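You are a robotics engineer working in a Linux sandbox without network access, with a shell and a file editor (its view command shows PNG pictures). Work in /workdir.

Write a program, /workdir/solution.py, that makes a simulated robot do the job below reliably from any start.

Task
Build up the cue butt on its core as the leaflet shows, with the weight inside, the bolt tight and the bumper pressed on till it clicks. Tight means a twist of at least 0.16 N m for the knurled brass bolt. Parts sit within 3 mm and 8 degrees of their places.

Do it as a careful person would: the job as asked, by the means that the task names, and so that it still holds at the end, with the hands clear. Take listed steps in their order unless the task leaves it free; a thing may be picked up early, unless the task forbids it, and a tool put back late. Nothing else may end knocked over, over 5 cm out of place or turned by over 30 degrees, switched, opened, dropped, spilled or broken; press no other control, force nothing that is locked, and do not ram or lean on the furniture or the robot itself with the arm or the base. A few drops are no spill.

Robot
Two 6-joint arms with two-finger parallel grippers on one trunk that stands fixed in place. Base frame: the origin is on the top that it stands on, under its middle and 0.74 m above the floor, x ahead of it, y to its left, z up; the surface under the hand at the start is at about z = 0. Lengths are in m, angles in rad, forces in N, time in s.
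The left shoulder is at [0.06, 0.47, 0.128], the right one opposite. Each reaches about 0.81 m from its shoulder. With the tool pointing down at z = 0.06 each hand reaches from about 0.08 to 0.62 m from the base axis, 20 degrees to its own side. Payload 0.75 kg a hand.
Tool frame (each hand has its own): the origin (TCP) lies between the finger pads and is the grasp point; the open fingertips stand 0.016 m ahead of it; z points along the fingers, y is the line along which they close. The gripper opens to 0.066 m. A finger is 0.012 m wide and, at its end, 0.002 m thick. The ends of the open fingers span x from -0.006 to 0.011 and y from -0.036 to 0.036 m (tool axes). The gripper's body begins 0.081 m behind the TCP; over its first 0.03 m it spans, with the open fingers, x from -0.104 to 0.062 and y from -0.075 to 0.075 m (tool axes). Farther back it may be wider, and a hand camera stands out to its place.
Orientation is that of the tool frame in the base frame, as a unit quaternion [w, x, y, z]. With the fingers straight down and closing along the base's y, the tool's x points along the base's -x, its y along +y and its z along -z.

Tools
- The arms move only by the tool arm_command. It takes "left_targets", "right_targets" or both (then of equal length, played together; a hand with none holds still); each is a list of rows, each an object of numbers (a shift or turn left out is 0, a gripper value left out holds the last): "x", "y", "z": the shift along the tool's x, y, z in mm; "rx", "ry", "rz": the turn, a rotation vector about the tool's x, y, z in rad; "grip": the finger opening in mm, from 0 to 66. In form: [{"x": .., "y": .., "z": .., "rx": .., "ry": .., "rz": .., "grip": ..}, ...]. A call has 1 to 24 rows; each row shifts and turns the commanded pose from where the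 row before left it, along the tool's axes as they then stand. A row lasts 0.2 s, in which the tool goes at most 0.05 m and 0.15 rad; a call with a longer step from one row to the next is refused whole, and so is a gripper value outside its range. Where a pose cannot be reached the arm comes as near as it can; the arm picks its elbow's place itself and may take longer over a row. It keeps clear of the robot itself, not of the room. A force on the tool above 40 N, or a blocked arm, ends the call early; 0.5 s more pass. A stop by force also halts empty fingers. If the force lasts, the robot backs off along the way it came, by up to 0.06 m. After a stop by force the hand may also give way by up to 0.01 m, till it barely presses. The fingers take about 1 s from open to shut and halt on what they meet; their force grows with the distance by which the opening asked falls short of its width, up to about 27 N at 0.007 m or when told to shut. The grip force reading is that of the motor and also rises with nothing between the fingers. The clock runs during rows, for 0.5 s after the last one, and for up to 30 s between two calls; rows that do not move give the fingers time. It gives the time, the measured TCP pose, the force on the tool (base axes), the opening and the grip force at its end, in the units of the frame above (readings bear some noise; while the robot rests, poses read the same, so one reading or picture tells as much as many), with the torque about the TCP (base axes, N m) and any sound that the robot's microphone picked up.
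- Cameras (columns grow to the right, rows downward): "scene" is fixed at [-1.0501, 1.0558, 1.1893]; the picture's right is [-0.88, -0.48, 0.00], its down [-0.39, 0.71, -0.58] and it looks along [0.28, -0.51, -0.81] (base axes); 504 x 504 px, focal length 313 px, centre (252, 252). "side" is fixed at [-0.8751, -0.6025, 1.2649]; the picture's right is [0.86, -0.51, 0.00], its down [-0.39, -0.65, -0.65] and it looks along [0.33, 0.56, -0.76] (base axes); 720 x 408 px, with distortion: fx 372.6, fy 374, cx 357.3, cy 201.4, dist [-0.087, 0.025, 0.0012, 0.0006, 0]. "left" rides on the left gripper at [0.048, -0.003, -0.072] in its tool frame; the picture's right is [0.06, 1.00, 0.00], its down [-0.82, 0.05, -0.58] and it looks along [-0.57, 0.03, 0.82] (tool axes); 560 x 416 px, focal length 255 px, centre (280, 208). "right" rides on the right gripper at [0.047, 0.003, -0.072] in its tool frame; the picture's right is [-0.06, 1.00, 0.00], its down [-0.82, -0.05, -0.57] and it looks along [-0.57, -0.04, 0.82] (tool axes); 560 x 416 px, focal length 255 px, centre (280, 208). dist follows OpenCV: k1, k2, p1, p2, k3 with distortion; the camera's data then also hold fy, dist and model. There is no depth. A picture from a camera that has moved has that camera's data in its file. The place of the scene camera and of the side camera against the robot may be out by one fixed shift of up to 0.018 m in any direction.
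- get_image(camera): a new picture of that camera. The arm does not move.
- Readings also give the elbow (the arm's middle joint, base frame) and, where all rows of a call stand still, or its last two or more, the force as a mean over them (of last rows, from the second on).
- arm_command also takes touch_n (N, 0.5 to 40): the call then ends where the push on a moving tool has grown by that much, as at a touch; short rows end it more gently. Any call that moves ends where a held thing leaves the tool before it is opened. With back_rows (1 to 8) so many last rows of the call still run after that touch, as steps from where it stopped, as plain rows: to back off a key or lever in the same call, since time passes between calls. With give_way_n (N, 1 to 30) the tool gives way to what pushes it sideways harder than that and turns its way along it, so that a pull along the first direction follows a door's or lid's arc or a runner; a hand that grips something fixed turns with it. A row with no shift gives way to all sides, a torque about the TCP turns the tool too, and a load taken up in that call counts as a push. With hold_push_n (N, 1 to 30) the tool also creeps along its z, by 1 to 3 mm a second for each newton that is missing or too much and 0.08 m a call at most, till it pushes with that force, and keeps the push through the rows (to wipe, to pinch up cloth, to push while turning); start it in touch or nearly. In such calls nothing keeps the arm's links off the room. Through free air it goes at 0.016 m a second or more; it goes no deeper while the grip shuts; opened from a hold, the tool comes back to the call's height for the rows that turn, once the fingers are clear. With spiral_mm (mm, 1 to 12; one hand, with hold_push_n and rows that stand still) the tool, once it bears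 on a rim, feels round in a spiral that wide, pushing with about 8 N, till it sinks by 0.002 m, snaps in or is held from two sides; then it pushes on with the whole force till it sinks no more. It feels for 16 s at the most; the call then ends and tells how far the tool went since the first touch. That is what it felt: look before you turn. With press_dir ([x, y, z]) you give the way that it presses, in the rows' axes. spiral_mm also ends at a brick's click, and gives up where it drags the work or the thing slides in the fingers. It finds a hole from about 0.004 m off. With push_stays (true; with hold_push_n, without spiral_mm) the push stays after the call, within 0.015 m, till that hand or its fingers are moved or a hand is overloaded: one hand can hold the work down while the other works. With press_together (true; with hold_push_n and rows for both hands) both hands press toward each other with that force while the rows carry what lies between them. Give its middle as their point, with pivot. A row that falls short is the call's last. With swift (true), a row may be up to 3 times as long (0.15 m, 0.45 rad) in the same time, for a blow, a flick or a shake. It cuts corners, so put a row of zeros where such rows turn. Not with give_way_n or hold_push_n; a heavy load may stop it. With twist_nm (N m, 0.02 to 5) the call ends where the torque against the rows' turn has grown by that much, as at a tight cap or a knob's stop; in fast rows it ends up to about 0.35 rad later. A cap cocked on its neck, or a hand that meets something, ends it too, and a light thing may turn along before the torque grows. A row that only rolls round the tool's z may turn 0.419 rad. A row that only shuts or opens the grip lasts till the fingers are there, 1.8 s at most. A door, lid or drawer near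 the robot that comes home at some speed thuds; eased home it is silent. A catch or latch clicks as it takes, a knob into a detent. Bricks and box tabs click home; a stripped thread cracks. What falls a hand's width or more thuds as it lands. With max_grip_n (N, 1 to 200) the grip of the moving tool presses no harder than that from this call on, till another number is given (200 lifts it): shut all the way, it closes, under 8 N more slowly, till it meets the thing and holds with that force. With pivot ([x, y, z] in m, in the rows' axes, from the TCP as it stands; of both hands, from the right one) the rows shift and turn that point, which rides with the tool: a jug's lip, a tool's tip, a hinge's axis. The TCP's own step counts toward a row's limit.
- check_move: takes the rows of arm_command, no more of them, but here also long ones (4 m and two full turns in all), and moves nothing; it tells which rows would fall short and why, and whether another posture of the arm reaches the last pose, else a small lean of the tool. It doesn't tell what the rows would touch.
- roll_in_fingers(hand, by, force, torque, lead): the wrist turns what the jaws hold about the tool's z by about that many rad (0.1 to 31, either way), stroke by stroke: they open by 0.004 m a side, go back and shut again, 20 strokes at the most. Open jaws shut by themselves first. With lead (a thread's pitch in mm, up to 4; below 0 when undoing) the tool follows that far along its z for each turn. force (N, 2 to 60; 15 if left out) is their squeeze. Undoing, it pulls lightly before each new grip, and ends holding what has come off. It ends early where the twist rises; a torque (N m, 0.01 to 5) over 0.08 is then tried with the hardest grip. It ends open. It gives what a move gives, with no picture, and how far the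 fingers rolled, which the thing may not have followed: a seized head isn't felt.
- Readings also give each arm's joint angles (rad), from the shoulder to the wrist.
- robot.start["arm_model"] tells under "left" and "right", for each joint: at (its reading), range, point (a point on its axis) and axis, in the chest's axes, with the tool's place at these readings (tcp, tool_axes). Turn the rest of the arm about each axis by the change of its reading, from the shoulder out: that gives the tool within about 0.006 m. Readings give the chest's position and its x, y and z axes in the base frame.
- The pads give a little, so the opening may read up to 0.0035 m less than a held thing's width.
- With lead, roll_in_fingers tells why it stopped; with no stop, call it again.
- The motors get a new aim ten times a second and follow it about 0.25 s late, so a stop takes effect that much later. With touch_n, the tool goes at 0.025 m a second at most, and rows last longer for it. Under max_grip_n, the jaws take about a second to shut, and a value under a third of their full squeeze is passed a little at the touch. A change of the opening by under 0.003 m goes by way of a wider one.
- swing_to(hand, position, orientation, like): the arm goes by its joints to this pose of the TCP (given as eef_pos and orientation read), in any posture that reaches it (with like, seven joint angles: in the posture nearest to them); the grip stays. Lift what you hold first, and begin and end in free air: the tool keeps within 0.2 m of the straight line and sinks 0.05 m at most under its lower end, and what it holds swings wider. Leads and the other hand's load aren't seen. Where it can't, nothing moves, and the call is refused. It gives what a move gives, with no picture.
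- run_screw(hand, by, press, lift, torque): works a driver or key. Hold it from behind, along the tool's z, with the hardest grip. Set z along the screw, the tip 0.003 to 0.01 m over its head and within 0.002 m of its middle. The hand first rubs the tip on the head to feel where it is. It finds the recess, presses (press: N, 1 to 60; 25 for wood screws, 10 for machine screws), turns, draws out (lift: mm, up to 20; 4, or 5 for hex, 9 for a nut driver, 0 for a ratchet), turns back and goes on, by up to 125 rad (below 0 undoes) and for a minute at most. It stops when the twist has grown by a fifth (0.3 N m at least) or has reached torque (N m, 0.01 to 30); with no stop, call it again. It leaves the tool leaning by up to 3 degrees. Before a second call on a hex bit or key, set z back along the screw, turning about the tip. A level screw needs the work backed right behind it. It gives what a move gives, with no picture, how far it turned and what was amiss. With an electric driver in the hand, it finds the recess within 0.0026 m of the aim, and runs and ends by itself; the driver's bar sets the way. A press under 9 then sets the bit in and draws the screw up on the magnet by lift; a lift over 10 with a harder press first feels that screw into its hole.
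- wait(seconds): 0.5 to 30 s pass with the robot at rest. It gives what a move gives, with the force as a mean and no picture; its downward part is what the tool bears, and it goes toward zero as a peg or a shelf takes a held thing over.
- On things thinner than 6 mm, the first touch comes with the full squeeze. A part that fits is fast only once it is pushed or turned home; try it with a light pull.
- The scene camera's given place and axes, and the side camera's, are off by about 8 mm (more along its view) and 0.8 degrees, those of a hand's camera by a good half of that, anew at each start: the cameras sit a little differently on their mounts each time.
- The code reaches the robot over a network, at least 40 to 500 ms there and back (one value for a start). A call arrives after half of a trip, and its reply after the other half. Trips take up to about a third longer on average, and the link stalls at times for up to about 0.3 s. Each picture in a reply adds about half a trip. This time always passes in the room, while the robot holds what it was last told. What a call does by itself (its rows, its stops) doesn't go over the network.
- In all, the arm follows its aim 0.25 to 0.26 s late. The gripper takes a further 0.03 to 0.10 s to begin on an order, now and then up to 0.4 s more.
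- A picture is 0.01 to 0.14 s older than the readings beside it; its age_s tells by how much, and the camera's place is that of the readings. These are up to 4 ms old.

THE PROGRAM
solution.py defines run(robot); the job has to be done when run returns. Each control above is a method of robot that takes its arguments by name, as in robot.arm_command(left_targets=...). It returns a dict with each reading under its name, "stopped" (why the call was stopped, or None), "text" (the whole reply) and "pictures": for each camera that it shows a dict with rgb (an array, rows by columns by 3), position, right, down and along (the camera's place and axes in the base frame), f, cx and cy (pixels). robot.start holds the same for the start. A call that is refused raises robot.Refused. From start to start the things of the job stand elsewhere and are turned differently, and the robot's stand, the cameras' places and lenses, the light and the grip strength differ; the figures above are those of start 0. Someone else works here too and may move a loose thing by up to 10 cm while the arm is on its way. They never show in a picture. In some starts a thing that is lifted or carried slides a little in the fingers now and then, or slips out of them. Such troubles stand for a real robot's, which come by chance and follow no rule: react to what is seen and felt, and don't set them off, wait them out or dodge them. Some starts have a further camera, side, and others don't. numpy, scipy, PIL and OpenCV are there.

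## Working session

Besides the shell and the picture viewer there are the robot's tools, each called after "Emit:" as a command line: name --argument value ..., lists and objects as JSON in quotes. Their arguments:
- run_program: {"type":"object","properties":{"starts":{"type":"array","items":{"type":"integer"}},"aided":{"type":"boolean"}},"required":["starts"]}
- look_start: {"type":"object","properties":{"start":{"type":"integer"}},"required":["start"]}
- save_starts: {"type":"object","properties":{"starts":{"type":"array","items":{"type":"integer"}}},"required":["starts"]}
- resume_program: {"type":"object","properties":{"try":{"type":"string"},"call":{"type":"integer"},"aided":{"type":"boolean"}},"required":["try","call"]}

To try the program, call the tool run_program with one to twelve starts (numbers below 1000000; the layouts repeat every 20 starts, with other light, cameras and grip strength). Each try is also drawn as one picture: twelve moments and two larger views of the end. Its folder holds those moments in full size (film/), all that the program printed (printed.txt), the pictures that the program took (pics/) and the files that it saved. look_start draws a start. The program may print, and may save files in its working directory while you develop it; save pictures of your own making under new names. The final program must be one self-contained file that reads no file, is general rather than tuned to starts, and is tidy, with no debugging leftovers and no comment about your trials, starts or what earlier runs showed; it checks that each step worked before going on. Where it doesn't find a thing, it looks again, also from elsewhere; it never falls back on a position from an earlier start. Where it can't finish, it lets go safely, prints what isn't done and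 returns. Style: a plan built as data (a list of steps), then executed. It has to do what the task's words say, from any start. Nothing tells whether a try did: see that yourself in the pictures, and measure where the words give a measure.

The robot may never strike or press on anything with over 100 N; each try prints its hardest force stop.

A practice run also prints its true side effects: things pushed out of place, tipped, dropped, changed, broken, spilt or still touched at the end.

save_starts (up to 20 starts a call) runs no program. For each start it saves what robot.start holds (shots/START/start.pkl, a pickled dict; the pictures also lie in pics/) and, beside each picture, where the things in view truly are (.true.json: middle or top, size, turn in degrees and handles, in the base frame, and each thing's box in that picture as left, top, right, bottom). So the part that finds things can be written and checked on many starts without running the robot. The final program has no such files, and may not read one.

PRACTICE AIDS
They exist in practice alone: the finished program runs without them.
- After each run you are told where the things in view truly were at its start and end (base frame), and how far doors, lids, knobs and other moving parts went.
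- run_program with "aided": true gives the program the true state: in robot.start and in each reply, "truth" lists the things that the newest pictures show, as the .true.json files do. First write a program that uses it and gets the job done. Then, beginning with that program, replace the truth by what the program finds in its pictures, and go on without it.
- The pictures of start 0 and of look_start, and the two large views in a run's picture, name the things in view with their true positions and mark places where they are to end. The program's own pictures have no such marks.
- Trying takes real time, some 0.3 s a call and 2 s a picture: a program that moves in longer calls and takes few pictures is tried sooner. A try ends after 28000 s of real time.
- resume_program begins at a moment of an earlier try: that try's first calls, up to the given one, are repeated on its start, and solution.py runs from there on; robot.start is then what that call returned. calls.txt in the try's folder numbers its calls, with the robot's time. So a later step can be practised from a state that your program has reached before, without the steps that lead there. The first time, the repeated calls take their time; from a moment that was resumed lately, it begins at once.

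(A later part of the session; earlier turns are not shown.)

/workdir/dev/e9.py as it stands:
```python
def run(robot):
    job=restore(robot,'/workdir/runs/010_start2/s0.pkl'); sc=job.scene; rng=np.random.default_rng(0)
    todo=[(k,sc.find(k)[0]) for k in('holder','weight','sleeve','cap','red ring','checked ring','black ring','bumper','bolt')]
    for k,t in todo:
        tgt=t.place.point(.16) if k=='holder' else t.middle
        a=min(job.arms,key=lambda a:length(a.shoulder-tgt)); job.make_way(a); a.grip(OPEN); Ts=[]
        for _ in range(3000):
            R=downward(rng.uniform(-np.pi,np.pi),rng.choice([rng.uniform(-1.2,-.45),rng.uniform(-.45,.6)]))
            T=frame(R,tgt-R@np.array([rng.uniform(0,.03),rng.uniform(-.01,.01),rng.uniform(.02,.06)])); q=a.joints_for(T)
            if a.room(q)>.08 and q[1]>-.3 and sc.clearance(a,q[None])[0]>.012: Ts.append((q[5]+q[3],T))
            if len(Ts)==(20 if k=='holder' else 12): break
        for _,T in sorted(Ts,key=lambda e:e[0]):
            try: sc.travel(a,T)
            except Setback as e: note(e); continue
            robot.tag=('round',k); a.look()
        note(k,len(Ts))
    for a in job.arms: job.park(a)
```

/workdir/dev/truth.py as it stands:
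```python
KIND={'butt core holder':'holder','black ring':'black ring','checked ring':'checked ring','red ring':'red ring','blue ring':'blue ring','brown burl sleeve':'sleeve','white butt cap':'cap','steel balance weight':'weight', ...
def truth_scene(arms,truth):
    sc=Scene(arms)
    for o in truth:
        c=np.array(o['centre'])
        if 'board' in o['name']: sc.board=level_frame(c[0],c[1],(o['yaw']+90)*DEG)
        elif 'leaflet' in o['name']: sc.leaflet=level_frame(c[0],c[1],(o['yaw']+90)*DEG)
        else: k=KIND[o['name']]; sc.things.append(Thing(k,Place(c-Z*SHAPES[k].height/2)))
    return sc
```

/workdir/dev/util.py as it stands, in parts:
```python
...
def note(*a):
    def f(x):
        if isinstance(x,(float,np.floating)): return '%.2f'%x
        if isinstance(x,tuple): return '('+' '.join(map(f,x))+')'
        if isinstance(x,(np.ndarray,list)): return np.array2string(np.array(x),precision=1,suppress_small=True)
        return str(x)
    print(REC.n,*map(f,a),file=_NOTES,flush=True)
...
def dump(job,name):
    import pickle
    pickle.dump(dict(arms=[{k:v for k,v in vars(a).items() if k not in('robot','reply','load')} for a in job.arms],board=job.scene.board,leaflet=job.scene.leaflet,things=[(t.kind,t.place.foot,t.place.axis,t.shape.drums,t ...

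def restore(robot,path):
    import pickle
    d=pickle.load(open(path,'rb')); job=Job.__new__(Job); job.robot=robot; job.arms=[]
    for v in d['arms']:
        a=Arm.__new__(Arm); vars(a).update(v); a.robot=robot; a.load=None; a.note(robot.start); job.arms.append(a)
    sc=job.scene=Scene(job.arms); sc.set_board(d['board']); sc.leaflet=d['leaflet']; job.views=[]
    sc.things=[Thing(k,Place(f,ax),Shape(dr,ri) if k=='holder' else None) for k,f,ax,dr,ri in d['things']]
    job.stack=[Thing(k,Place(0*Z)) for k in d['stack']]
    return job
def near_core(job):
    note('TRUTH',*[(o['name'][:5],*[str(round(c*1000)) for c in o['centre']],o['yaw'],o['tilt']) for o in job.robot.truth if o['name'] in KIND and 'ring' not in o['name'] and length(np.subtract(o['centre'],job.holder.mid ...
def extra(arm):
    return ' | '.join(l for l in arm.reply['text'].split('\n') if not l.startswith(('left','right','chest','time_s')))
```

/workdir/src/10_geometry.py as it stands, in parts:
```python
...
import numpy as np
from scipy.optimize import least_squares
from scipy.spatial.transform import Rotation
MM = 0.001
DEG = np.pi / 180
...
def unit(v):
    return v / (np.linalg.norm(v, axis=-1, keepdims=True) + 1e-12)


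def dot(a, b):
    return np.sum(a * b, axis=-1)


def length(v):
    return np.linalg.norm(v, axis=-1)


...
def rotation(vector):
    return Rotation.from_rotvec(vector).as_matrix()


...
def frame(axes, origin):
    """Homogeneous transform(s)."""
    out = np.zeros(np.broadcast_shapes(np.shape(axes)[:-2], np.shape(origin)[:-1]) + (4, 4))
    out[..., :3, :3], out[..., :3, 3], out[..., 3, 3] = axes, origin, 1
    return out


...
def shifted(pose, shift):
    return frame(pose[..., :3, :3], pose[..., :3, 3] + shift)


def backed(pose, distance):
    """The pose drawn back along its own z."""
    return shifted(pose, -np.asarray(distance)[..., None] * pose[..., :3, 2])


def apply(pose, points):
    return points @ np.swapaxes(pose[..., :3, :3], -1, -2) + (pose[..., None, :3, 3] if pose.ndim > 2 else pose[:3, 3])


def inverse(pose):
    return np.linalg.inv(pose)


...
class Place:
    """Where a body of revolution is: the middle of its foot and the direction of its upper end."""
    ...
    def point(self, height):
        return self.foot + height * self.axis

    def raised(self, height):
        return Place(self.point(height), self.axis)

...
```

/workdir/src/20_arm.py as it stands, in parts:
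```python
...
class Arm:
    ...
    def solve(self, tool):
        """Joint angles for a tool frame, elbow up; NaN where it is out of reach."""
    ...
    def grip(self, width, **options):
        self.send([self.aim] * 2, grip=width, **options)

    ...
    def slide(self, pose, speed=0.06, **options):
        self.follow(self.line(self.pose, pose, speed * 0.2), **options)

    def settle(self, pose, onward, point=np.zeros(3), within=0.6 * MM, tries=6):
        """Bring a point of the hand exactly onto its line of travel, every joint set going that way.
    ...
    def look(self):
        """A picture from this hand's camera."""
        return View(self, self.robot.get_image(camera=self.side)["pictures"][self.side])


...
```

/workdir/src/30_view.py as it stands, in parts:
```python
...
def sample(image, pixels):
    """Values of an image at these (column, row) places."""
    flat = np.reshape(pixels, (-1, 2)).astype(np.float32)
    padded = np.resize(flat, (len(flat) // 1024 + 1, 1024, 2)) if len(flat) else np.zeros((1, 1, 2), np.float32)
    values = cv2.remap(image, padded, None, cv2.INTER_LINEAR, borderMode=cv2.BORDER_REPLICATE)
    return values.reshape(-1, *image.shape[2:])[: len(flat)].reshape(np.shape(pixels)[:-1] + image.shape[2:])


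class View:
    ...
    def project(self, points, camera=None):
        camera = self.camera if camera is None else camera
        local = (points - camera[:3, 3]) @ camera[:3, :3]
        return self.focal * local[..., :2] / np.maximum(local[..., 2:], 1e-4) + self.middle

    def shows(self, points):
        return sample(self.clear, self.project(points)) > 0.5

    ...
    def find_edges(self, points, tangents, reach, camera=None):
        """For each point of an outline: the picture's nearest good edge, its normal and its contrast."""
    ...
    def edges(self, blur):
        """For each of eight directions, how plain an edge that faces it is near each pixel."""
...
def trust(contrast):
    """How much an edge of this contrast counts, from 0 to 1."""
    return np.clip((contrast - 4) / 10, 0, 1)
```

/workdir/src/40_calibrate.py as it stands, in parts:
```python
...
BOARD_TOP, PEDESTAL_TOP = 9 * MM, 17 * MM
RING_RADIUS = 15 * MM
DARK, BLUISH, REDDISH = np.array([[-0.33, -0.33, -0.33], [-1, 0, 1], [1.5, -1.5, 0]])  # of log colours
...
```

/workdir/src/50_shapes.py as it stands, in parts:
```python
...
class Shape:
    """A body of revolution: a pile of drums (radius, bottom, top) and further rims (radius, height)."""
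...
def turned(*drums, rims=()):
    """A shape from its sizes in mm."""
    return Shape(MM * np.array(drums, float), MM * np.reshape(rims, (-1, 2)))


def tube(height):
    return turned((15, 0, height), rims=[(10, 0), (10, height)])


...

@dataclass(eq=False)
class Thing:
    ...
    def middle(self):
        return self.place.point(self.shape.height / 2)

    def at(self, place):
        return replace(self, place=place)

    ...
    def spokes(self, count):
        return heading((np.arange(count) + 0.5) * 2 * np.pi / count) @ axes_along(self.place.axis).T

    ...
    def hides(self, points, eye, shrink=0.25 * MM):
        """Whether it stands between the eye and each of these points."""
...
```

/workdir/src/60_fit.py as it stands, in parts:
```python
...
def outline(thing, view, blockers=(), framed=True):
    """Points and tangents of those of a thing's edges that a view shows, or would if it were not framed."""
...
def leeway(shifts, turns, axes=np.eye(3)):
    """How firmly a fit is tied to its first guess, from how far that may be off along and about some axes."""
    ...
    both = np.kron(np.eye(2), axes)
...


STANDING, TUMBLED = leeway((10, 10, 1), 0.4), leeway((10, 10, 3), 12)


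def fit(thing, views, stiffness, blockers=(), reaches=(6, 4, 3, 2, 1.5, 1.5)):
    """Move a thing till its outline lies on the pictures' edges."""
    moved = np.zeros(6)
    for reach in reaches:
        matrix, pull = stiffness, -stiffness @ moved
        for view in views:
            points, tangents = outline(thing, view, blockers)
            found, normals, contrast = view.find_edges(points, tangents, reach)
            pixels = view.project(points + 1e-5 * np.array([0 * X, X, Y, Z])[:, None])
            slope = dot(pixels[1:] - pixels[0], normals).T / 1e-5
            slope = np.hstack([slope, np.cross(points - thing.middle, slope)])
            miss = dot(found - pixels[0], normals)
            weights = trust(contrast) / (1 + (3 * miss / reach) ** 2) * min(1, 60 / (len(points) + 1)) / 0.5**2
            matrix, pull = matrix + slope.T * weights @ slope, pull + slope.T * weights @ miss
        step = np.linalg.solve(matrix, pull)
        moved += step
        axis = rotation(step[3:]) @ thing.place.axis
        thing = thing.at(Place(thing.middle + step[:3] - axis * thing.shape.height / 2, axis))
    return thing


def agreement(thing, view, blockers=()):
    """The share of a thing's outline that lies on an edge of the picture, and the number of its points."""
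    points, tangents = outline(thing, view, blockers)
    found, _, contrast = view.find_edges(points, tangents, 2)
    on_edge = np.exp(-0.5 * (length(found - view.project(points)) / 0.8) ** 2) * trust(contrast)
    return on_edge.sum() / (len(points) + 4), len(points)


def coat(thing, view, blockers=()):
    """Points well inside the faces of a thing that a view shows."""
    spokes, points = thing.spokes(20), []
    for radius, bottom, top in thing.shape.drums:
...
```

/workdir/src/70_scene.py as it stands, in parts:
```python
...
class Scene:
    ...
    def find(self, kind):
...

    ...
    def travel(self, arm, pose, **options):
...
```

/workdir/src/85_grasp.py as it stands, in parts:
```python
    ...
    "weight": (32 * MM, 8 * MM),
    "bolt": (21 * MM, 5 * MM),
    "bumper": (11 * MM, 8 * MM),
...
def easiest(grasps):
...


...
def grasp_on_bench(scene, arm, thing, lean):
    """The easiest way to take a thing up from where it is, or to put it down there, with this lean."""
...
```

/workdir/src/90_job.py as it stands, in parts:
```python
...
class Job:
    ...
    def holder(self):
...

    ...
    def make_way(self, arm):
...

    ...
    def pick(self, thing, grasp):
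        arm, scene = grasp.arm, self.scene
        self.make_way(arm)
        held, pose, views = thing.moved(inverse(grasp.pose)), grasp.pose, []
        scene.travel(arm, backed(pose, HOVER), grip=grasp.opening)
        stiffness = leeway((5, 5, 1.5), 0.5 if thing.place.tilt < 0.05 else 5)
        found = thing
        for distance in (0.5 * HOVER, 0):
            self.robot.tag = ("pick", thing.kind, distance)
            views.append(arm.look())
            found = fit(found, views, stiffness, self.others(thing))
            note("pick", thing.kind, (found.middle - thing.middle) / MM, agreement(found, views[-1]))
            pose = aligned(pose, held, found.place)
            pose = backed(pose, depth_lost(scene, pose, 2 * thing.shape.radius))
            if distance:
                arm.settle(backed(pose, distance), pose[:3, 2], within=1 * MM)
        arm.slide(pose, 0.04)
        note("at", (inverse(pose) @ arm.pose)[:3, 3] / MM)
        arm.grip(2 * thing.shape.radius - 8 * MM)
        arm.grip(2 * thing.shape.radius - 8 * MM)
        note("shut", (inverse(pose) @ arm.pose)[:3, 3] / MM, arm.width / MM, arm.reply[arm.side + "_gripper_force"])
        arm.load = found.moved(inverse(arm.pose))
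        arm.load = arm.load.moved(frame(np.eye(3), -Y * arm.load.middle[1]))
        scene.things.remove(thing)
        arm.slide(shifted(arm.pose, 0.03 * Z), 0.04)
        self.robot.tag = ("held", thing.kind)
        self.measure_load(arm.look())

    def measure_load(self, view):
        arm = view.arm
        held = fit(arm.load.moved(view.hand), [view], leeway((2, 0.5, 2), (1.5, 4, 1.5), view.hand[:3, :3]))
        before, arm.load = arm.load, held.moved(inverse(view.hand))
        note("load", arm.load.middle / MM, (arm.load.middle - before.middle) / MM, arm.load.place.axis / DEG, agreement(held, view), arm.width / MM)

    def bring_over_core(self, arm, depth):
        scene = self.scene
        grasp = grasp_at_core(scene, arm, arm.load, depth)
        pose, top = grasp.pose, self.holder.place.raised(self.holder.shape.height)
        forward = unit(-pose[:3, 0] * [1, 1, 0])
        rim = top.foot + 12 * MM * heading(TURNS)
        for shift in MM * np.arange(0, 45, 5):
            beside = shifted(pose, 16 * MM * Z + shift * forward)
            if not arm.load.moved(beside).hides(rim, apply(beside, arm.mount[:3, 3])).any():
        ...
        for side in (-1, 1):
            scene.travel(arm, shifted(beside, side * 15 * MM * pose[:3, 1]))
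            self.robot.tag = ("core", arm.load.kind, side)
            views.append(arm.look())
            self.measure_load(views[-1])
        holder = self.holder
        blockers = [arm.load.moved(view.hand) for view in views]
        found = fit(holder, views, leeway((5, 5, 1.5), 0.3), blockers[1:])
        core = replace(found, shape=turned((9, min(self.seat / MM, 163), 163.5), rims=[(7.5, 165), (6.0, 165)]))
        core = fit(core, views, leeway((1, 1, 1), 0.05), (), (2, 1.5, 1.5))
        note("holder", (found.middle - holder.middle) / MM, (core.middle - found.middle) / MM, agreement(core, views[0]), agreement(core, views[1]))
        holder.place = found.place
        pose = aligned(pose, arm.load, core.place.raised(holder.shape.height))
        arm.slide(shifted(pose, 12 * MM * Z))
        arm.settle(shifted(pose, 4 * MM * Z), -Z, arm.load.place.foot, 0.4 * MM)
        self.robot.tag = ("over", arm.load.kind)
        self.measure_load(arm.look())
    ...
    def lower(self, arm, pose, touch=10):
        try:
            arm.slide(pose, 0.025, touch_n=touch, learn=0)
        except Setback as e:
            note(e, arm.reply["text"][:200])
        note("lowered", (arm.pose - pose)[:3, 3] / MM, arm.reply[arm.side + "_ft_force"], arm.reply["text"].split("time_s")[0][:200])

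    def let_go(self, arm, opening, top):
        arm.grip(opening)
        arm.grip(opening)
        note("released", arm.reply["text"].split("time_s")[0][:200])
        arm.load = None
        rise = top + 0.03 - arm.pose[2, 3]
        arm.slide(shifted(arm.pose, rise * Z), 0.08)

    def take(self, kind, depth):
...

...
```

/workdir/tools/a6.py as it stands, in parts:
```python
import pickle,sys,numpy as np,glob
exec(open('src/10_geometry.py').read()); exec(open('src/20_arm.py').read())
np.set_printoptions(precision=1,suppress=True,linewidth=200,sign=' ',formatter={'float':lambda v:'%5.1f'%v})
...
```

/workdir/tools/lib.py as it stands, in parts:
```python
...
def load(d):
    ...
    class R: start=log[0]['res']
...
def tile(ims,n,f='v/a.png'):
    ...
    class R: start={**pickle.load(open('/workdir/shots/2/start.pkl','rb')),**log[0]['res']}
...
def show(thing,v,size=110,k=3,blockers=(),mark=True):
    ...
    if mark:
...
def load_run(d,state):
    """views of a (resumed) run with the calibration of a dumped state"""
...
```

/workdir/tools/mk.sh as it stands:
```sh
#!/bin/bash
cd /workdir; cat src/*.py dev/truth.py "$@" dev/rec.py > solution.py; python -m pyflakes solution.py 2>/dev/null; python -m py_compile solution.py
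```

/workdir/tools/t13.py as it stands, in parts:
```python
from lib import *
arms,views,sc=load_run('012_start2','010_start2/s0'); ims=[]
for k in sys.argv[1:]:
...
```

View /workdir/v/a.png

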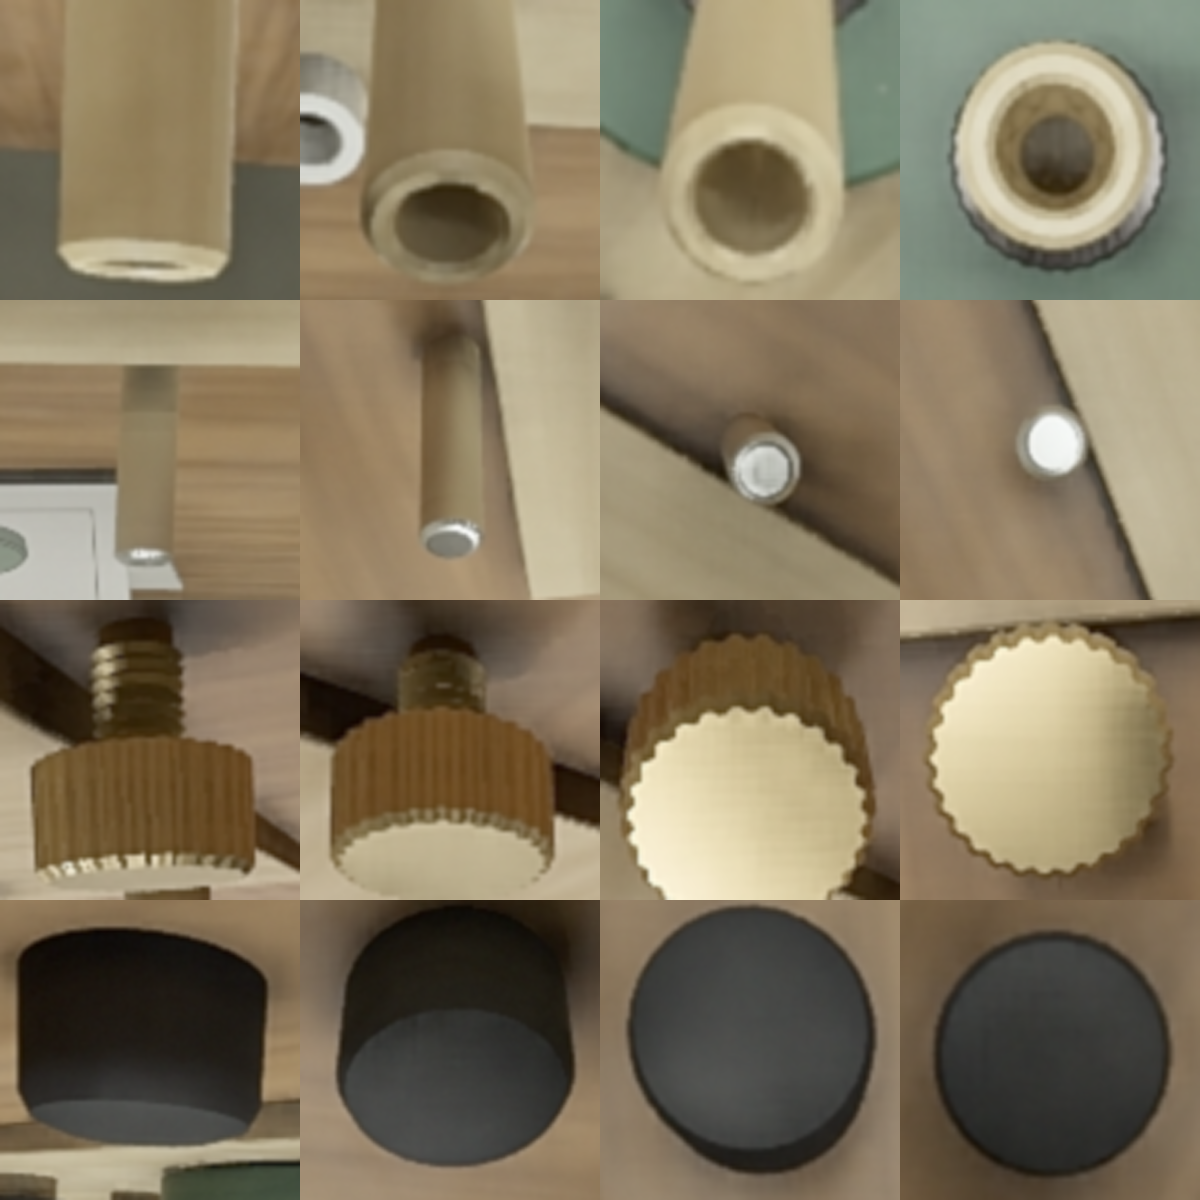

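```bash
cd /workdir; cat > tools/t14.py <<'E'
from lib import *
arms,views,sc=load_run('012_start2','010_start2/s0')
M={ # params, builder
'holder':(dict(r=9,c=163.7,rt=7.6,rb=5.6),lambda r,c,rt,rb:turned((r,120,c),rims=[(rt,165),(rb,165)])),
'weight':(dict(r=5,c=1,rt=4,h=40),lambda r,c,rt,h:turned((r,c,h-c),rims=[(rt,h),(rt,0)])),
'bolt':(dict(rp=4,rs=4.8,p=2.5,u=13,r=11.8,c=25,rt=11,h=26),lambda rp,rs,p,u,r,c,rt,h:turned((rp,0,p),(rs,p,u),(r,u,c),rims=[(rt,h)])),
'bumper':(dict(r=15.5,c=15.5,rt=14,h=18),lambda r,c,rt,h:turned((r,0,c),rims=[(rt,h)])),
'cap':(dict(r=15,h=20,ri=10),lambda r,h,ri:turned((r,0,h),rims=[(ri,h)])),
'sleeve':(dict(r=15,h=50,ri=10),lambda r,h,ri:turned((r,0,h),rims=[(ri,h)])),
'red ring':(dict(r=15,h=5,ri=10),lambda r,h,ri:turned((r,0,h),rims=[(ri,h)])),
'black ring':(dict(r=15,h=5,ri=10),lambda r,h,ri:turned((r,0,h),rims=[(ri,h)])),
'checked ring':(dict(r=15,h=8,ri=10),lambda r,h,ri:turned((r,0,h),rims=[(ri,h)])),
}
def rz(shape): return np.array([*shape.drums[:,:2],*shape.drums[:,::2],*shape.rims])
ims=[]
for k in sys.argv[1:]:
    P,build=M[k]; t0=sc.find(k)[0]; V=[v for v in views if v.tag==('round',k)]; n=len(P)
    x=np.r_[list(P.values()),np.zeros(3+3*len(V))]; x0=x.copy(); bl=[u for u in sc.things if u is not t0]
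    tt=fit(Thing(k,t0.place,build(*x[:n])),V,leeway((10,10,3),.01),bl); x[n:n+3]=(tt.place.foot-t0.place.foot)/MM
    def thing(x,i): return Thing(k,Place(t0.place.foot+MM*(x[n:n+3]+x[n+3+3*i:n+6+3*i])),build(*x[:n]))
    for reach in (4,3,2,2,1.5,1.5,1.5):
        E=[]
        for i,v in enumerate(V):
            t=thing(x,i); p,tg=outline(t,v,bl); f,nr,c=v.find_edges(p,tg,reach)
            o=p-t.place.foot; z=o[:,2]; r=length(o[:,:2]); sp=unit(o*[1,1,0]); T=rz(t.shape); D=len(t.shape.drums); W=np.zeros((len(p),len(T)))
            for j in range(len(p)):
                if abs(tg[j,2])<.5: W[j,np.argmin(length(T-[r[j],z[j]]))]=1
                else:
                    d=np.argmin(np.abs(t.shape.drums[:,0]-r[j])); s=(z[j]-T[d,1])/(T[D+d,1]-T[d,1]); W[j,d]=1-s; W[j,D+d]=s
            E.append((W,sp,f,nr*trust(c)[:,None]*np.sqrt(min(1,60/(len(p)+1)))))
        def res(x):
            out=[(x[:n]-x0[:n])/3*.3,x[n+3:]/.4*.3]
            for i,(v,(W,sp,f,nr)) in enumerate(zip(V,E)):
                t=thing(x,i); q=W@rz(t.shape); out.append(dot(v.project(t.place.foot+q[:,:1]*sp+q[:,1:]*Z)-f,nr))
            return np.concatenate(out)
        r=least_squares(res,x,loss='soft_l1',f_scale=.3,max_nfev=6,diff_step=None); x=r.x
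    print(k,{a:round(float(b),2) for a,b in zip(P,x)},'foot',x[n:n+3],'view rms',np.sqrt(np.mean(x[n+3:].reshape(-1,3)**2,0)),'agree %.2f'%np.mean([agreement(thing(x,i),v,bl)[0] for i,v in enumerate(V)]))
    pickle.dump([(thing(x,i).place.foot) for i in range(len(V))],open(f'v/b_{k}.pkl','wb'))
    # hough
    t=thing(x,0); R=np.arange(2,18,.08)*MM; lo=.150 if k=='holder' else max(t.shape.height-.030,-.003); Zs=np.arange(lo,t.shape.height+.003,.08*MM)[::-1]; H=0;C=0
    for i,v in enumerate(V):
        t=thing(x,i); g=np.hypot(*[length(cv2.Sobel(v.rgb,cv2.CV_32F,a,1-a)) for a in(0,1)]); g=np.tanh(g/200).astype(np.float32)
        for s in t.spokes(24):
            p=t.place.foot+R[None,:,None]*s+Zs[:,None,None]*Z; w=(~t.hides(p,v.eye,1.5*MM))*v.shows(p); H=H+w*sample(g,v.project(p)); C=C+w
    H=H/(C+20); im=np.repeat((H/H.max()*255)[...,None],3,2)
    for r_,z_ in rz(t.shape): cv2.circle(im,(int((r_-R[0])/.08/MM),int((Zs[0]-z_)/.08/MM)),2,(255,0,0))
    ims.append(im)
tile(ims,6)
E
python tools/t14.py holder weight bolt bumper cap sleeve "red ring" "black ring" "checked ring"
```

```text
holder {'r': 8.99, 'c': 163.56, 'rt': 7.79, 'rb': 5.47} foot [ 0.66  0.73 -0.36] view rms [0.37 0.23 0.33] agree 0.70
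weight {'r': 4.99, 'c': 1.06, 'rt': 4.03, 'h': 39.79} foot [-0.45 -0.46 -1.71] view rms [0.36 0.53 2.48] agree 0.57
bolt {'rp': 4.02, 'rs': 4.89, 'p': 2.59, 'u': 14.29, 'r': 11.99, 'c': 25.2, 'rt': 11.0, 'h': 26.19} foot [0.01 1.04 0.1 ] view rms [0.55 0.51 0.62] agree 0.68
bumper {'r': 15.02, 'c': 16.35, 'rt': 15.01, 'h': 16.35} foot [-0.26 -0.59 -0.21] view rms [0.54 0.28 0.96] agree 0.71
cap {'r': 15.49, 'h': 19.57, 'ri': 9.29} foot [ 0.39 -0.58  0.1 ] view rms [0.39 0.29 0.18] agree 0.82
sleeve {'r': 15.43, 'h': 49.81, 'ri': 9.48} foot [ 0.44 -0.97 -0.98] view rms [0.3  0.31 0.32] agree 0.75
red ring {'r': 15.45, 'h': 4.9, 'ri': 9.94} foot [ 0.36 -0.64 -1.18] view rms [0.22 0.13 0.39] agree 0.82
black ring {'r': 15.44, 'h': 4.75, 'ri': 10.02} foot [ 0.43 -0.59 -0.3 ] view rms [0.14 0.33 0.37] agree 0.80
checked ring {'r': 15.46, 'h': 8.05, 'ri': 10.57} foot [ 0.54 -0.58 -0.42] view rms [0.13 0.16 0.23] agree 0.75
```

View /workdir/v/a.png

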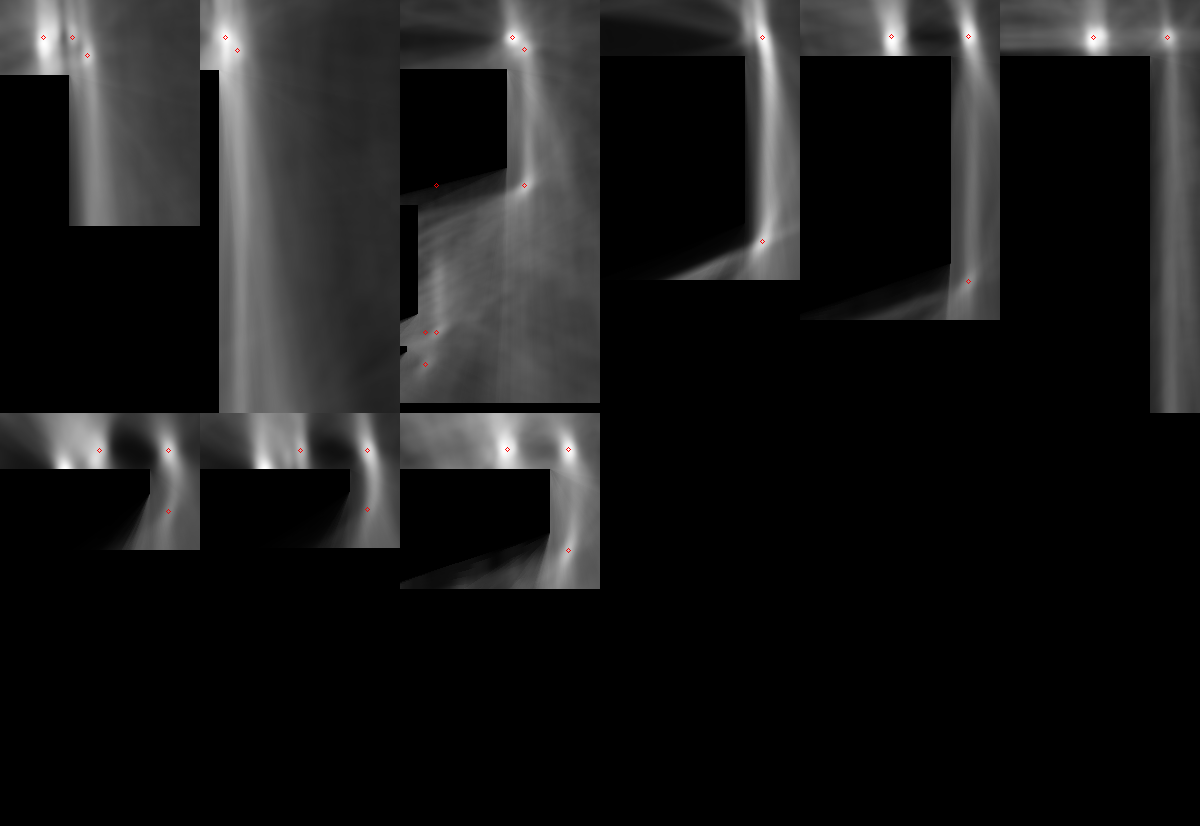

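```bash
cd /workdir; python - <<'E'
s=open('tools/t14.py').read()
s=s.replace("'bumper':(dict(r=15.5,c=15.5,rt=14,h=18),lambda r,c,rt,h:turned((r,0,c),rims=[(rt,h)])),","'bumper':(dict(r=15.5,c=15.5,rt=14),lambda r,c,rt:turned((r,0,c),rims=[(rt,18)])),")
s=s.replace("'holder':(dict(r=9,c=163.7,rt=7.6,rb=5.6),lambda r,c,rt,rb:turned((r,120,c),rims=[(rt,165),(rb,165)])),","'holder':(dict(R=62,a=13,r2=24,b=32,r3=15.4,c=56),lambda R,a,r2,b,r3,c:turned((R,0,a),(r2,a,b),(r3,b,c),(9,c,163.6),rims=[(7.8,165),(5.5,165)])),")
s=s.replace("R=np.arange(2,18,.08)*MM; lo=.150 if k=='holder'","u=.2 if k=='holder' else .05; R=np.arange(2,68 if k=='holder' else 18,u)*MM; lo=-.003 if k=='holder'").replace("t.shape.height+.003,.08*MM","min(t.shape.height,.06)+.003,u*MM").replace("/.08/MM","/u/MM")
s=s.replace("leeway((10,10,3),.01),bl)","leeway((10,10,.3),.01),bl)")
open('tools/t14.py','w').write(s)
E
python tools/t14.py holder bumper weight
```

```text
holder {'R': 61.8, 'a': 14.71, 'r2': 23.46, 'b': 32.37, 'r3': 15.47, 'c': 56.16} foot [ 0.25  0.56 -0.65] view rms [0.42 0.28 0.43] agree 0.73
bumper {'r': 15.32, 'c': 17.91, 'rt': 15.29} foot [-0.19 -0.98 -3.88] view rms [1.71 2.01 1.38] agree 0.68
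weight {'r': 5.01, 'c': 1.08, 'rt': 3.95, 'h': 39.87} foot [-0.4  -0.52 -1.13] view rms [0.47 0.46 3.07] agree 0.57
```

View /workdir/v/a.png

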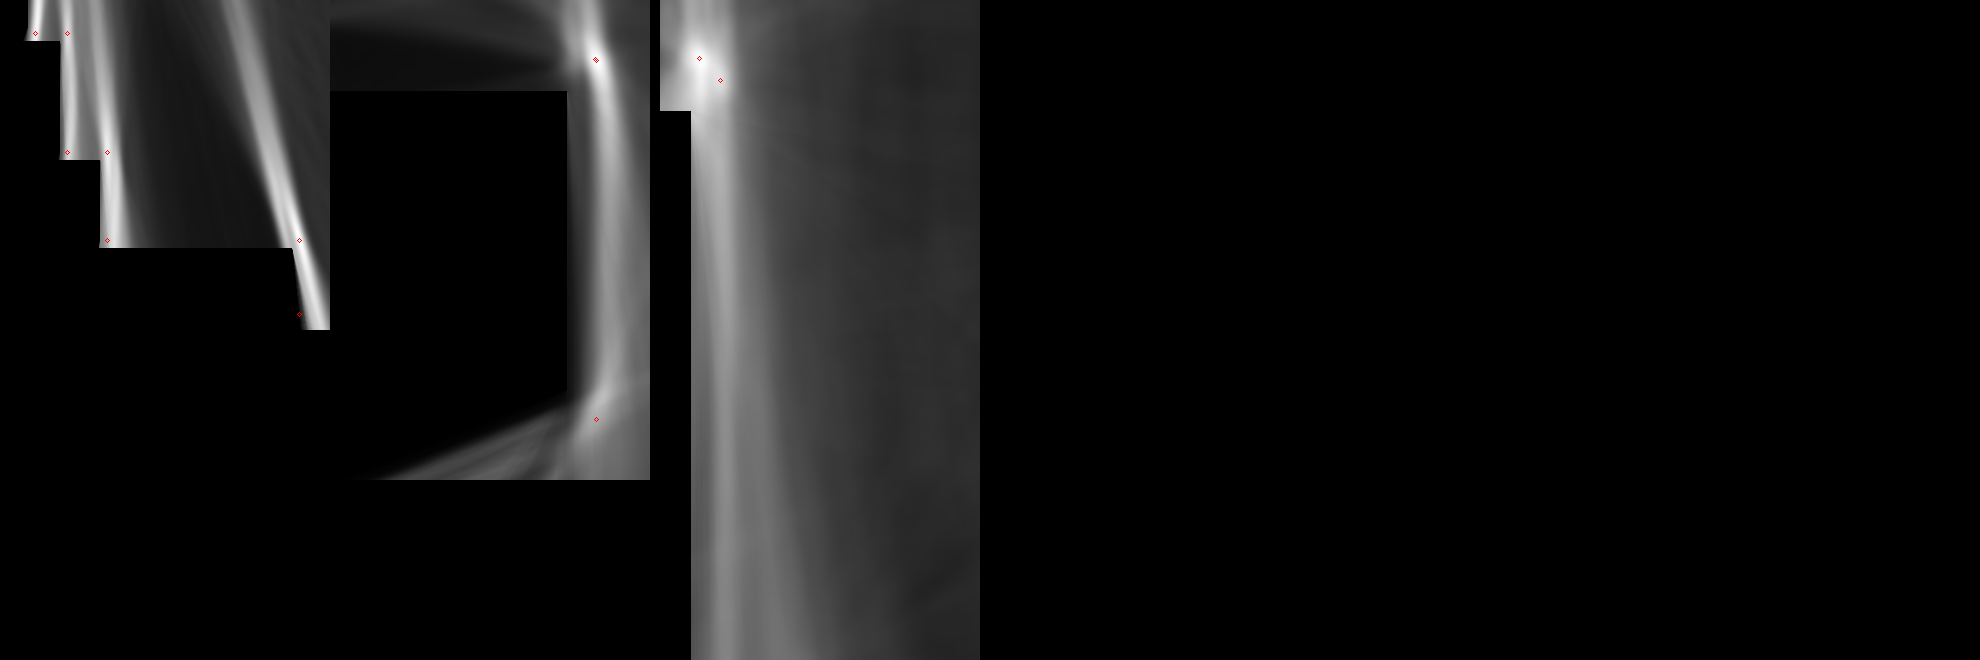

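```bash
cd /workdir; cat > tools/ed.py <<'E'
def sub(f,a,b,n=1):
    f='/workdir/'+f; s=open(f).read(); assert s.count(a)>=1,(f,a); open(f,'w').write(s.replace(a,b) if n==0 else s.replace(a,b,n))
def between(f,a,b,new):
    """replace from the start of a up to (not including) b"""
    f='/workdir/'+f; s=open(f).read(); i=s.index(a); j=s.index(b,i+1) if b else len(s); open(f,'w').write(s[:i]+new+s[j:])
E
python - <<'E'
import sys; sys.path.insert(0,'tools')
from ed import *
sub('src/40_calibrate.py','RING_RADIUS = 15 * MM','RING_RADIUS = 15.45 * MM')
between('src/50_shapes.py','def tube(height)','@dataclass(eq=False)','''def tube(height, hole):
    return turned((RING_RADIUS / MM, 0, height), rims=[(hole, 0), (hole, height)])


CORE_TOP = [(7.8, 165), (5.5, 165)]  # the rims of its end
SHAPES = {
    "black ring": tube(5, 10),
    "checked ring": tube(8, 10.5),
    "red ring": tube(5, 10),
    "blue ring": tube(5, 10),
    "sleeve": tube(50, 9.5),
    "cap": tube(20, 9.3),
    "weight": turned((5, 1, 39), rims=[(4, 0), (4, 40)]),
    "bolt": turned((4, 0, 2.6), (4.9, 2.6, 14.1), (12, 14.1, 25), rims=[(11, 26)]),
    "bumper": turned((15.5, 0, 15.3), rims=[(13.9, 18), (12.5, 0)]),
    "holder": turned((61.8, 0, 14.5), (23.5, 14.5, 32.2), (15.45, 32.2, 56), (9, 56, 163.6), rims=CORE_TOP),
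}


''')
between('src/60_fit.py','def fit(thing','def agreement','''def fit(thing, views, stiffness, blockers=(), reaches=(6, 4, 3, 2, 1.5, 1.5)):
    """Move a thing till its outline lies on the pictures' edges.

    Light and blur make a thing look a little stouter or slimmer, so that is found along with its place.
    """
    stiffness = block_diag(stiffness, GIRTH_DOUBT**-2)
    moved = np.zeros(7)
    for reach in reaches:
        matrix, pull = stiffness, -stiffness @ moved
        for view in views:
            points, tangents = outline(thing, view, blockers)
            outward = unit(np.cross(thing.place.axis, np.cross(points - thing.middle, thing.place.axis)))
            points = points + moved[6] * outward
            found, normals, contrast = view.find_edges(points, tangents, reach)
            pixels = view.project(points + 1e-5 * np.array([0 * X, X, Y, Z])[:, None])
            slope = dot(pixels[1:] - pixels[0], normals).T / 1e-5
            slope = np.c_[slope, np.cross(points - thing.middle, slope), dot(slope, outward)]
            miss = dot(found - pixels[0], normals)
            weights = trust(contrast) / (1 + (3 * miss / reach) ** 2) * min(1, 60 / (len(points) + 1)) / 0.5**2
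            if reach < 4:  # an edge belongs to the line of the outline that is nearest to it
                apart = found[:, None] - pixels[0]
                nearest = np.where(length(apart) < 3.5, np.abs(dot(apart, normals)), np.inf).min(axis=1, initial=np.inf)
                weights = weights * (np.abs(miss) < nearest + 0.6)
            matrix, pull = matrix + slope.T * weights @ slope, pull + slope.T * weights @ miss
        step = np.linalg.solve(matrix, pull)
        moved += step
        axis = rotation(step[3:6]) @ thing.place.axis
        thing = thing.at(Place(thing.middle + step[:3] - axis * thing.shape.height / 2, axis))
    return thing


''')
sub('src/60_fit.py','STANDING, TUMBLED','GIRTH_DOUBT = 0.15 * MM\nSTANDING, TUMBLED')
sub('src/10_geometry.py','from scipy.optimize','from scipy.linalg import block_diag\nfrom scipy.optimize')
E
cat > tools/t15.py <<'E'
from lib import *
arms,views,sc=load_run('012_start2','010_start2/s0'); rng=np.random.default_rng(0)
for k in ['weight','bolt','bumper','cap','sleeve','red ring','black ring','checked ring']:
    t0=sc.find(k)[0]; V=[v for v in views if v.tag==('round',k)]; bl=[u for u in sc.things if u is not t0]
    t=fit(t0,V,leeway((10,10,3),.01),bl); o=[]
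    for gd in(.01,.15,.4):
        GIRTH_DOUBT=gd*MM; E=[]
        for v in V:
            for _ in range(3):
                g=t.at(Place(t.place.foot+rng.normal(0,[1.5,1.5,.7])*MM)); f=fit(g,[v],leeway((5,5,1.5),.3),bl); E.append((f.middle-t.middle)/MM)
        E=np.array(E); o.append('gd%.2f zmean %.2f rms xy %.2f z %.2f'%(gd,E[:,2].mean(),np.sqrt(np.mean(E[:,:2]**2)*2),np.sqrt(np.mean(E[:,2]**2))))
    GIRTH_DOUBT=.15*MM
    print(k,(t.middle-t0.middle)/MM,*o,sep=' | ')
E
python tools/t15.py; python tools/t14.py bumper
```

```text
weight | [-0.11 -0.47 -0.76] | gd0.01 zmean -0.75 rms xy 2.47 z 1.47 | gd0.15 zmean -0.57 rms xy 1.83 z 1.20 | gd0.40 zmean -1.20 rms xy 2.72 z 1.81
bolt | [-0.06  0.9   0.32] | gd0.01 zmean -0.62 rms xy 1.83 z 1.24 | gd0.15 zmean -0.38 rms xy 1.66 z 1.07 | gd0.40 zmean -0.67 rms xy 1.55 z 1.22
bumper | [-0.15 -0.6  -0.1 ] | gd0.01 zmean -0.73 rms xy 2.21 z 1.63 | gd0.15 zmean -0.62 rms xy 2.69 z 1.73 | gd0.40 zmean -0.64 rms xy 2.74 z 1.47
cap | [ 0.38 -0.49 -0.13] | gd0.01 zmean -0.33 rms xy 1.34 z 0.72 | gd0.15 zmean -0.21 rms xy 1.55 z 0.83 | gd0.40 zmean -0.13 rms xy 0.78 z 0.44
sleeve | [ 0.25 -0.85 -1.08] | gd0.01 zmean -0.00 rms xy 1.31 z 0.70 | gd0.15 zmean -0.18 rms xy 1.01 z 0.54 | gd0.40 zmean -0.01 rms xy 0.85 z 0.34
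red ring | [ 0.29 -0.68 -1.28] | gd0.01 zmean -0.63 rms xy 1.62 z 1.39 | gd0.15 zmean -0.22 rms xy 1.33 z 0.83 | gd0.40 zmean -0.31 rms xy 1.64 z 0.86
black ring | [ 0.45 -0.59 -0.56] | gd0.01 zmean -0.35 rms xy 1.74 z 0.87 | gd0.15 zmean -0.50 rms xy 1.03 z 0.91 | gd0.40 zmean -0.51 rms xy 0.97 z 0.85
checked ring | [ 0.48 -0.64 -0.41] | gd0.01 zmean -0.49 rms xy 1.42 z 1.08 | gd0.15 zmean -0.24 rms xy 1.32 z 0.64 | gd0.40 zmean -0.16 rms xy 0.81 z 0.78
bumper {'r': 16.02, 'c': 17.86, 'rt': 15.98} foot [ 0.09 -1.53 -8.1 ] view rms [3.2  2.84 2.96] agree 0.71
```

```bash
cd /workdir; cat > tools/t15.py <<'E'
from lib import *
arms,views,sc=load_run('012_start2','010_start2/s0'); rng=np.random.default_rng(0); ims=[]
np.set_printoptions(precision=1)
for k in ['weight','bolt','bumper','cap','red ring']:
    t0=sc.find(k)[0]; V=[v for v in views if v.tag==('round',k)]; bl=[u for u in sc.things if u is not t0]
    t=fit(t0,V,leeway((10,10,3),.01),bl); V.sort(key=lambda v:unit(v.eye-t.middle)[2]); E=[]
    for v in V:
        f=fit(t,[v],leeway((5,5,1.5),.3),bl); e=(f.middle-t.middle)/MM; d=unit(t.middle-v.eye); E.append([np.arcsin(-d[2])/DEG,dot(e,d),length(np.cross(e,d))])
    print(k); print(np.array(E).T)
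    if k in('weight','bumper'):
      for v in V[::2]:
        s=int(max(t.shape.height,2*t.shape.radius)*1.35*v.focal/length(v.eye-t.middle)); ims.append(cv2.resize(show(t,v,s,4),(220,220),interpolation=cv2.INTER_AREA))
tile(ims,6)
E
python tools/t15.py
```

```text
weight
[[20.1 33.1 37.5 41.6 51.2 57.9 80.1 81.2 82.9 85.  85.3 87.1]
 [-0.5 -0.3  7.  -1.4  0.8  0.3  1.6  0.4  0.4  2.   0.9  1.1]
 [ 0.4  0.2  1.1  0.3  0.4  0.1  0.7  0.2  0.3  0.5  0.5  0.5]]
bolt
[[14.3 22.2 22.6 29.3 37.7 42.  44.  62.4 73.7 76.7 77.4 80.6]
 [-0.6 -0.8 -0.2 -1.  -0.6  0.1 -0.2  0.3  1.   1.3 -0.3  1.6]
 [ 0.5  0.9  0.6  0.7  0.5  0.3  0.7  0.6  0.6  0.9  0.8  0.6]]
bumper
[[14.6 20.4 44.4 47.  54.6 55.8 75.2 79.4 83.2 84.1 86.6]
 [ 5.6  7.2  3.5  2.3  2.4  2.6  1.8  1.6  1.6  1.8  1.6]
 [ 1.   1.   0.2  0.3  0.2  0.2  0.5  0.1  0.2  0.1  0.3]]
cap
[[13.3 31.7 39.6 54.7 72.  72.3 72.6 76.3 77.7 83.2]
 [ 1.1  1.4  1.2  0.3 -0.  -0.2 -0.3 -0.  -0.1 -0.1]
 [ 0.6  0.2  0.1  1.   0.3  0.3  0.2  0.8  0.5  0.3]]
red ring
[[30.4 42.  43.8 45.5 57.2 63.8 64.5 66.8 71.4 75.9 77.8 82.1]
 [ 0.   0.6  0.1  0.2 -0.4 -0.5 -0.1  0.3  0.4 -0.5 -0.7  1.9]
 [ 0.   0.3  0.1  0.1  0.1  0.2  0.1  0.1  0.5  0.   0.2  0.1]]
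```

View /workdir/v/a.png

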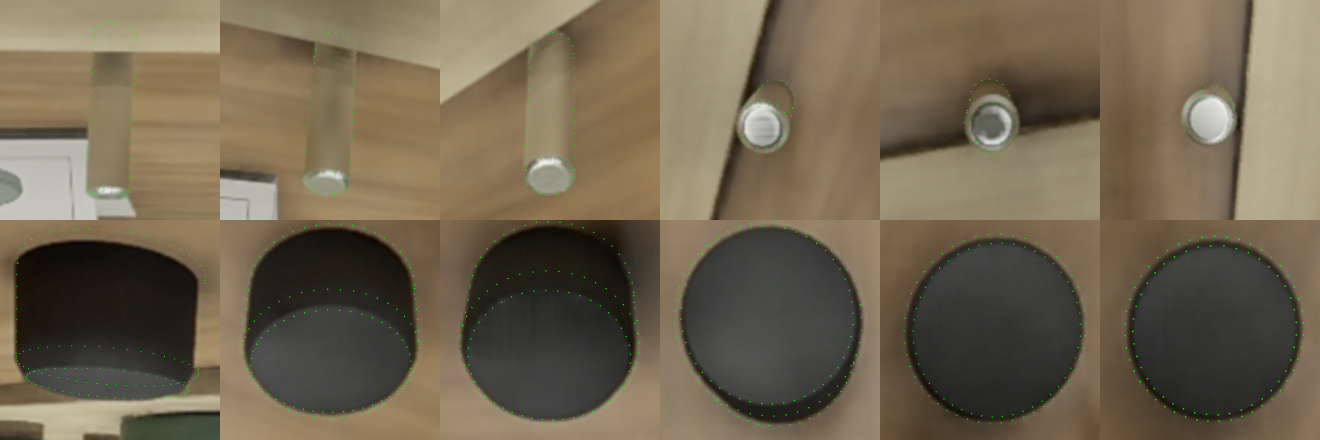

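```bash
cd /workdir; python - <<'E'
import sys; sys.path.insert(0,'tools')
from ed import *
sub('tools/t14.py',"out=[(x[:n]-x0[:n])/3*.3,x[n+3:]/.4*.3]","out=[(x[:n]-x0[:n])/3*.3,np.tile(x[n+3:]/.4*.3/3,36)]")
sub('tools/t14.py',"'bumper':(dict(r=15.5,c=15.5,rt=14),lambda r,c,rt:turned((r,0,c),rims=[(rt,18)])),","'bumper':(dict(r=15.2,b=1,c=15.5,rt=13.9),lambda r,b,c,rt:turned((r,b,c),rims=[(rt,18)])),")
sub('tools/t14.py',"            o=p-t.place.foot;","            px=v.project(p); ap=f[:,None]-px; c=c*(np.abs(dot(f-px,nr))<np.where(length(ap)<3.5,np.abs(dot(ap,nr)),np.inf).min(axis=1,initial=np.inf)+.6)\n            o=p-t.place.foot;")
sub('tools/t14.py',"for reach in (4,3,2,2,1.5,1.5,1.5)","for reach in (2.5,2,2,1.5,1.5,1.5)")
E
python tools/t14.py bumper weight bolt cap sleeve "red ring"
```

```text
bumper {'r': 15.19, 'b': 1.53, 'c': 15.43, 'rt': 13.87} foot [-0.11 -0.59 -0.44] view rms [0.28 0.24 0.2 ] agree 0.66
weight {'r': 5.07, 'c': 1.17, 'rt': 3.54, 'h': 40.17} foot [-0.24 -0.57 -0.86] view rms [0.15 0.11 0.13] agree 0.59
bolt {'rp': 3.98, 'rs': 4.88, 'p': 2.66, 'u': 14.4, 'r': 12.01, 'c': 25.32, 'rt': 10.94, 'h': 26.29} foot [-0.08  1.11  0.03] view rms [0.48 0.48 0.16] agree 0.68
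cap {'r': 15.48, 'h': 19.57, 'ri': 9.29} foot [ 0.42 -0.58  0.15] view rms [0.37 0.29 0.15] agree 0.82
sleeve {'r': 15.4, 'h': 49.9, 'ri': 10.02} foot [ 0.45 -0.92 -0.94] view rms [0.23 0.26 0.19] agree 0.79
red ring {'r': 15.44, 'h': 4.95, 'ri': 9.95} foot [ 0.33 -0.66 -1.23] view rms [0.19 0.1  0.18] agree 0.82
```

```bash
cd /workdir; python - <<'E'
import sys; sys.path.insert(0,'tools')
from ed import *
sub('src/50_shapes.py','tube(50, 9.5)','tube(50, 10)')
sub('src/50_shapes.py','tube(20, 9.3)','tube(19.5, 9.3)')
sub('src/50_shapes.py','rims=[(4, 0), (4, 40)]','rims=[(3.8, 0), (3.8, 40)]')
sub('src/50_shapes.py','turned((4, 0, 2.6), (4.9, 2.6, 14.1), (12, 14.1, 25), rims=[(11, 26)])','turned((4, 0, 2.6), (4.9, 2.6, 14.2), (12, 14.2, 25.1), rims=[(11, 26.1)])')
sub('src/50_shapes.py','turned((15.5, 0, 15.3), rims=[(13.9, 18), (12.5, 0)])','turned((15.2, 1.3, 15.4), rims=[(13.9, 18), (13, 0)])')
sub('src/85_grasp.py','"bolt": (21 * MM, 5 * MM)','"bolt": (20.5 * MM, 5.5 * MM)')
between('src/90_job.py','    def measure_load','    def bring_over','''    def measure_load(self, view):
        arm = view.arm
        held = fit(arm.gripped.moved(view.hand), [view], leeway((1, 0.4, 0.7), (1, 2.5, 1), view.hand[:3, :3]))
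        before, arm.load = arm.gripped, held.moved(inverse(view.hand))
        note("load", arm.load.middle / MM, (arm.load.middle - before.middle) / MM, arm.load.place.axis / DEG, agreement(held, view), arm.width / MM)

''')
sub('src/90_job.py','arm.load = arm.load.moved(frame(np.eye(3), -Y * arm.load.middle[1]))','arm.gripped = arm.load = arm.load.moved(frame(np.eye(3), -Y * arm.load.middle[1]))')
sub('src/90_job.py','leeway((5, 5, 1.5), 0.5 if','leeway((5, 5, 0.7), 0.5 if')
sub('src/90_job.py','rims=[(7.5, 165), (6.0, 165)]','rims=CORE_TOP')
sub('src/90_job.py','163), 163.5)','163), 163.6)')
sub('src/90_job.py','note(e, arm.reply["text"][:200])','note(str(e)[:90])')
sub('src/90_job.py','arm.reply[arm.side + "_ft_force"], arm.reply["text"].split("time_s")[0][:200])','arm.reply[arm.side + "_ft_force"])')
sub('src/90_job.py','note("released", arm.reply["text"].split("time_s")[0][:200])','note("released", extra(arm))')
sub('dev/util.py',"Shape(dr,ri) if k=='holder' else None) for","Shape(np.vstack([SHAPES[k].drums,dr[4:]]),SHAPES[k].rims) if k=='holder' else None) for")
E
cat > dev/e8.py <<'E'
def run(robot):
    job=restore(robot,'/workdir/runs/010_start12/s9.pkl'); sc=job.scene; H=job.holder.shape.height
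    foot=lambda arm: note('foot',(apply(arm.pose,arm.load.place.foot)-job.holder.place.point(H))/MM)
    arm=job.take('weight',.02); grasp,pose=job.bring_over_core(arm,.02)
    job.lower(arm,shifted(pose,-10*MM*Z)); robot.tag=('w in',); arm.look(); foot(arm)
    job.lower(arm,shifted(pose,-19*MM*Z)); arm.look(); foot(arm)
    job.let_go(arm,grasp.opening,job.holder.place.foot[2]+H); note(extra(arm)); arm.grip(.04)
    arm.slide(shifted(arm.pose,-.045*arm.pose[:3,0]-0.01*Z)); robot.tag=('w after',); arm.look(); near_core(job)
    dump(job,'s10')
    arm=job.take('bolt',.012); grasp,pose=job.bring_over_core(arm,.012)
    job.lower(arm,shifted(pose,-8*MM*Z),8); robot.tag=('b in',); arm.look(); near_core(job); foot(arm)
    job.let_go(arm,grasp.opening,job.holder.place.foot[2]+H+.02); robot.tag=('b free',); arm.look(); near_core(job)
    bolt=Thing('bolt',job.holder.place.raised(H-.003))
    g=easiest(grasp_on_bench(sc,a,bolt,0) for a in job.arms); note(g.arm.side,g.ease); arm=g.arm
    job.make_way(arm); sc.travel(arm,backed(g.pose,.04),grip=g.opening); v=arm.look(); b=fit(bolt,[v],leeway((2,2,2),1)); note((b.middle-bolt.middle)/MM)
    pose=shifted(g.pose,b.middle-bolt.middle); arm.settle(backed(pose,.015),-Z); arm.slide(pose); arm.look()
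    dump(job,'s10b')
    for k in range(8):
        r=robot.roll_in_fingers(hand=arm.side,by=6.28,force=15,torque=.2,lead=1.5); arm.note(r); note(extra(arm),arm.pose[:3,3]/MM,r['time_s'],r['stopped'])
        robot.tag=('roll',k); arm.look(); near_core(job)
        if 'twist' in extra(arm) or r['stopped']: break
    dump(job,'s11')
E
tools/mk.sh dev/util.py dev/e8.py
```

```text
(no output)
```

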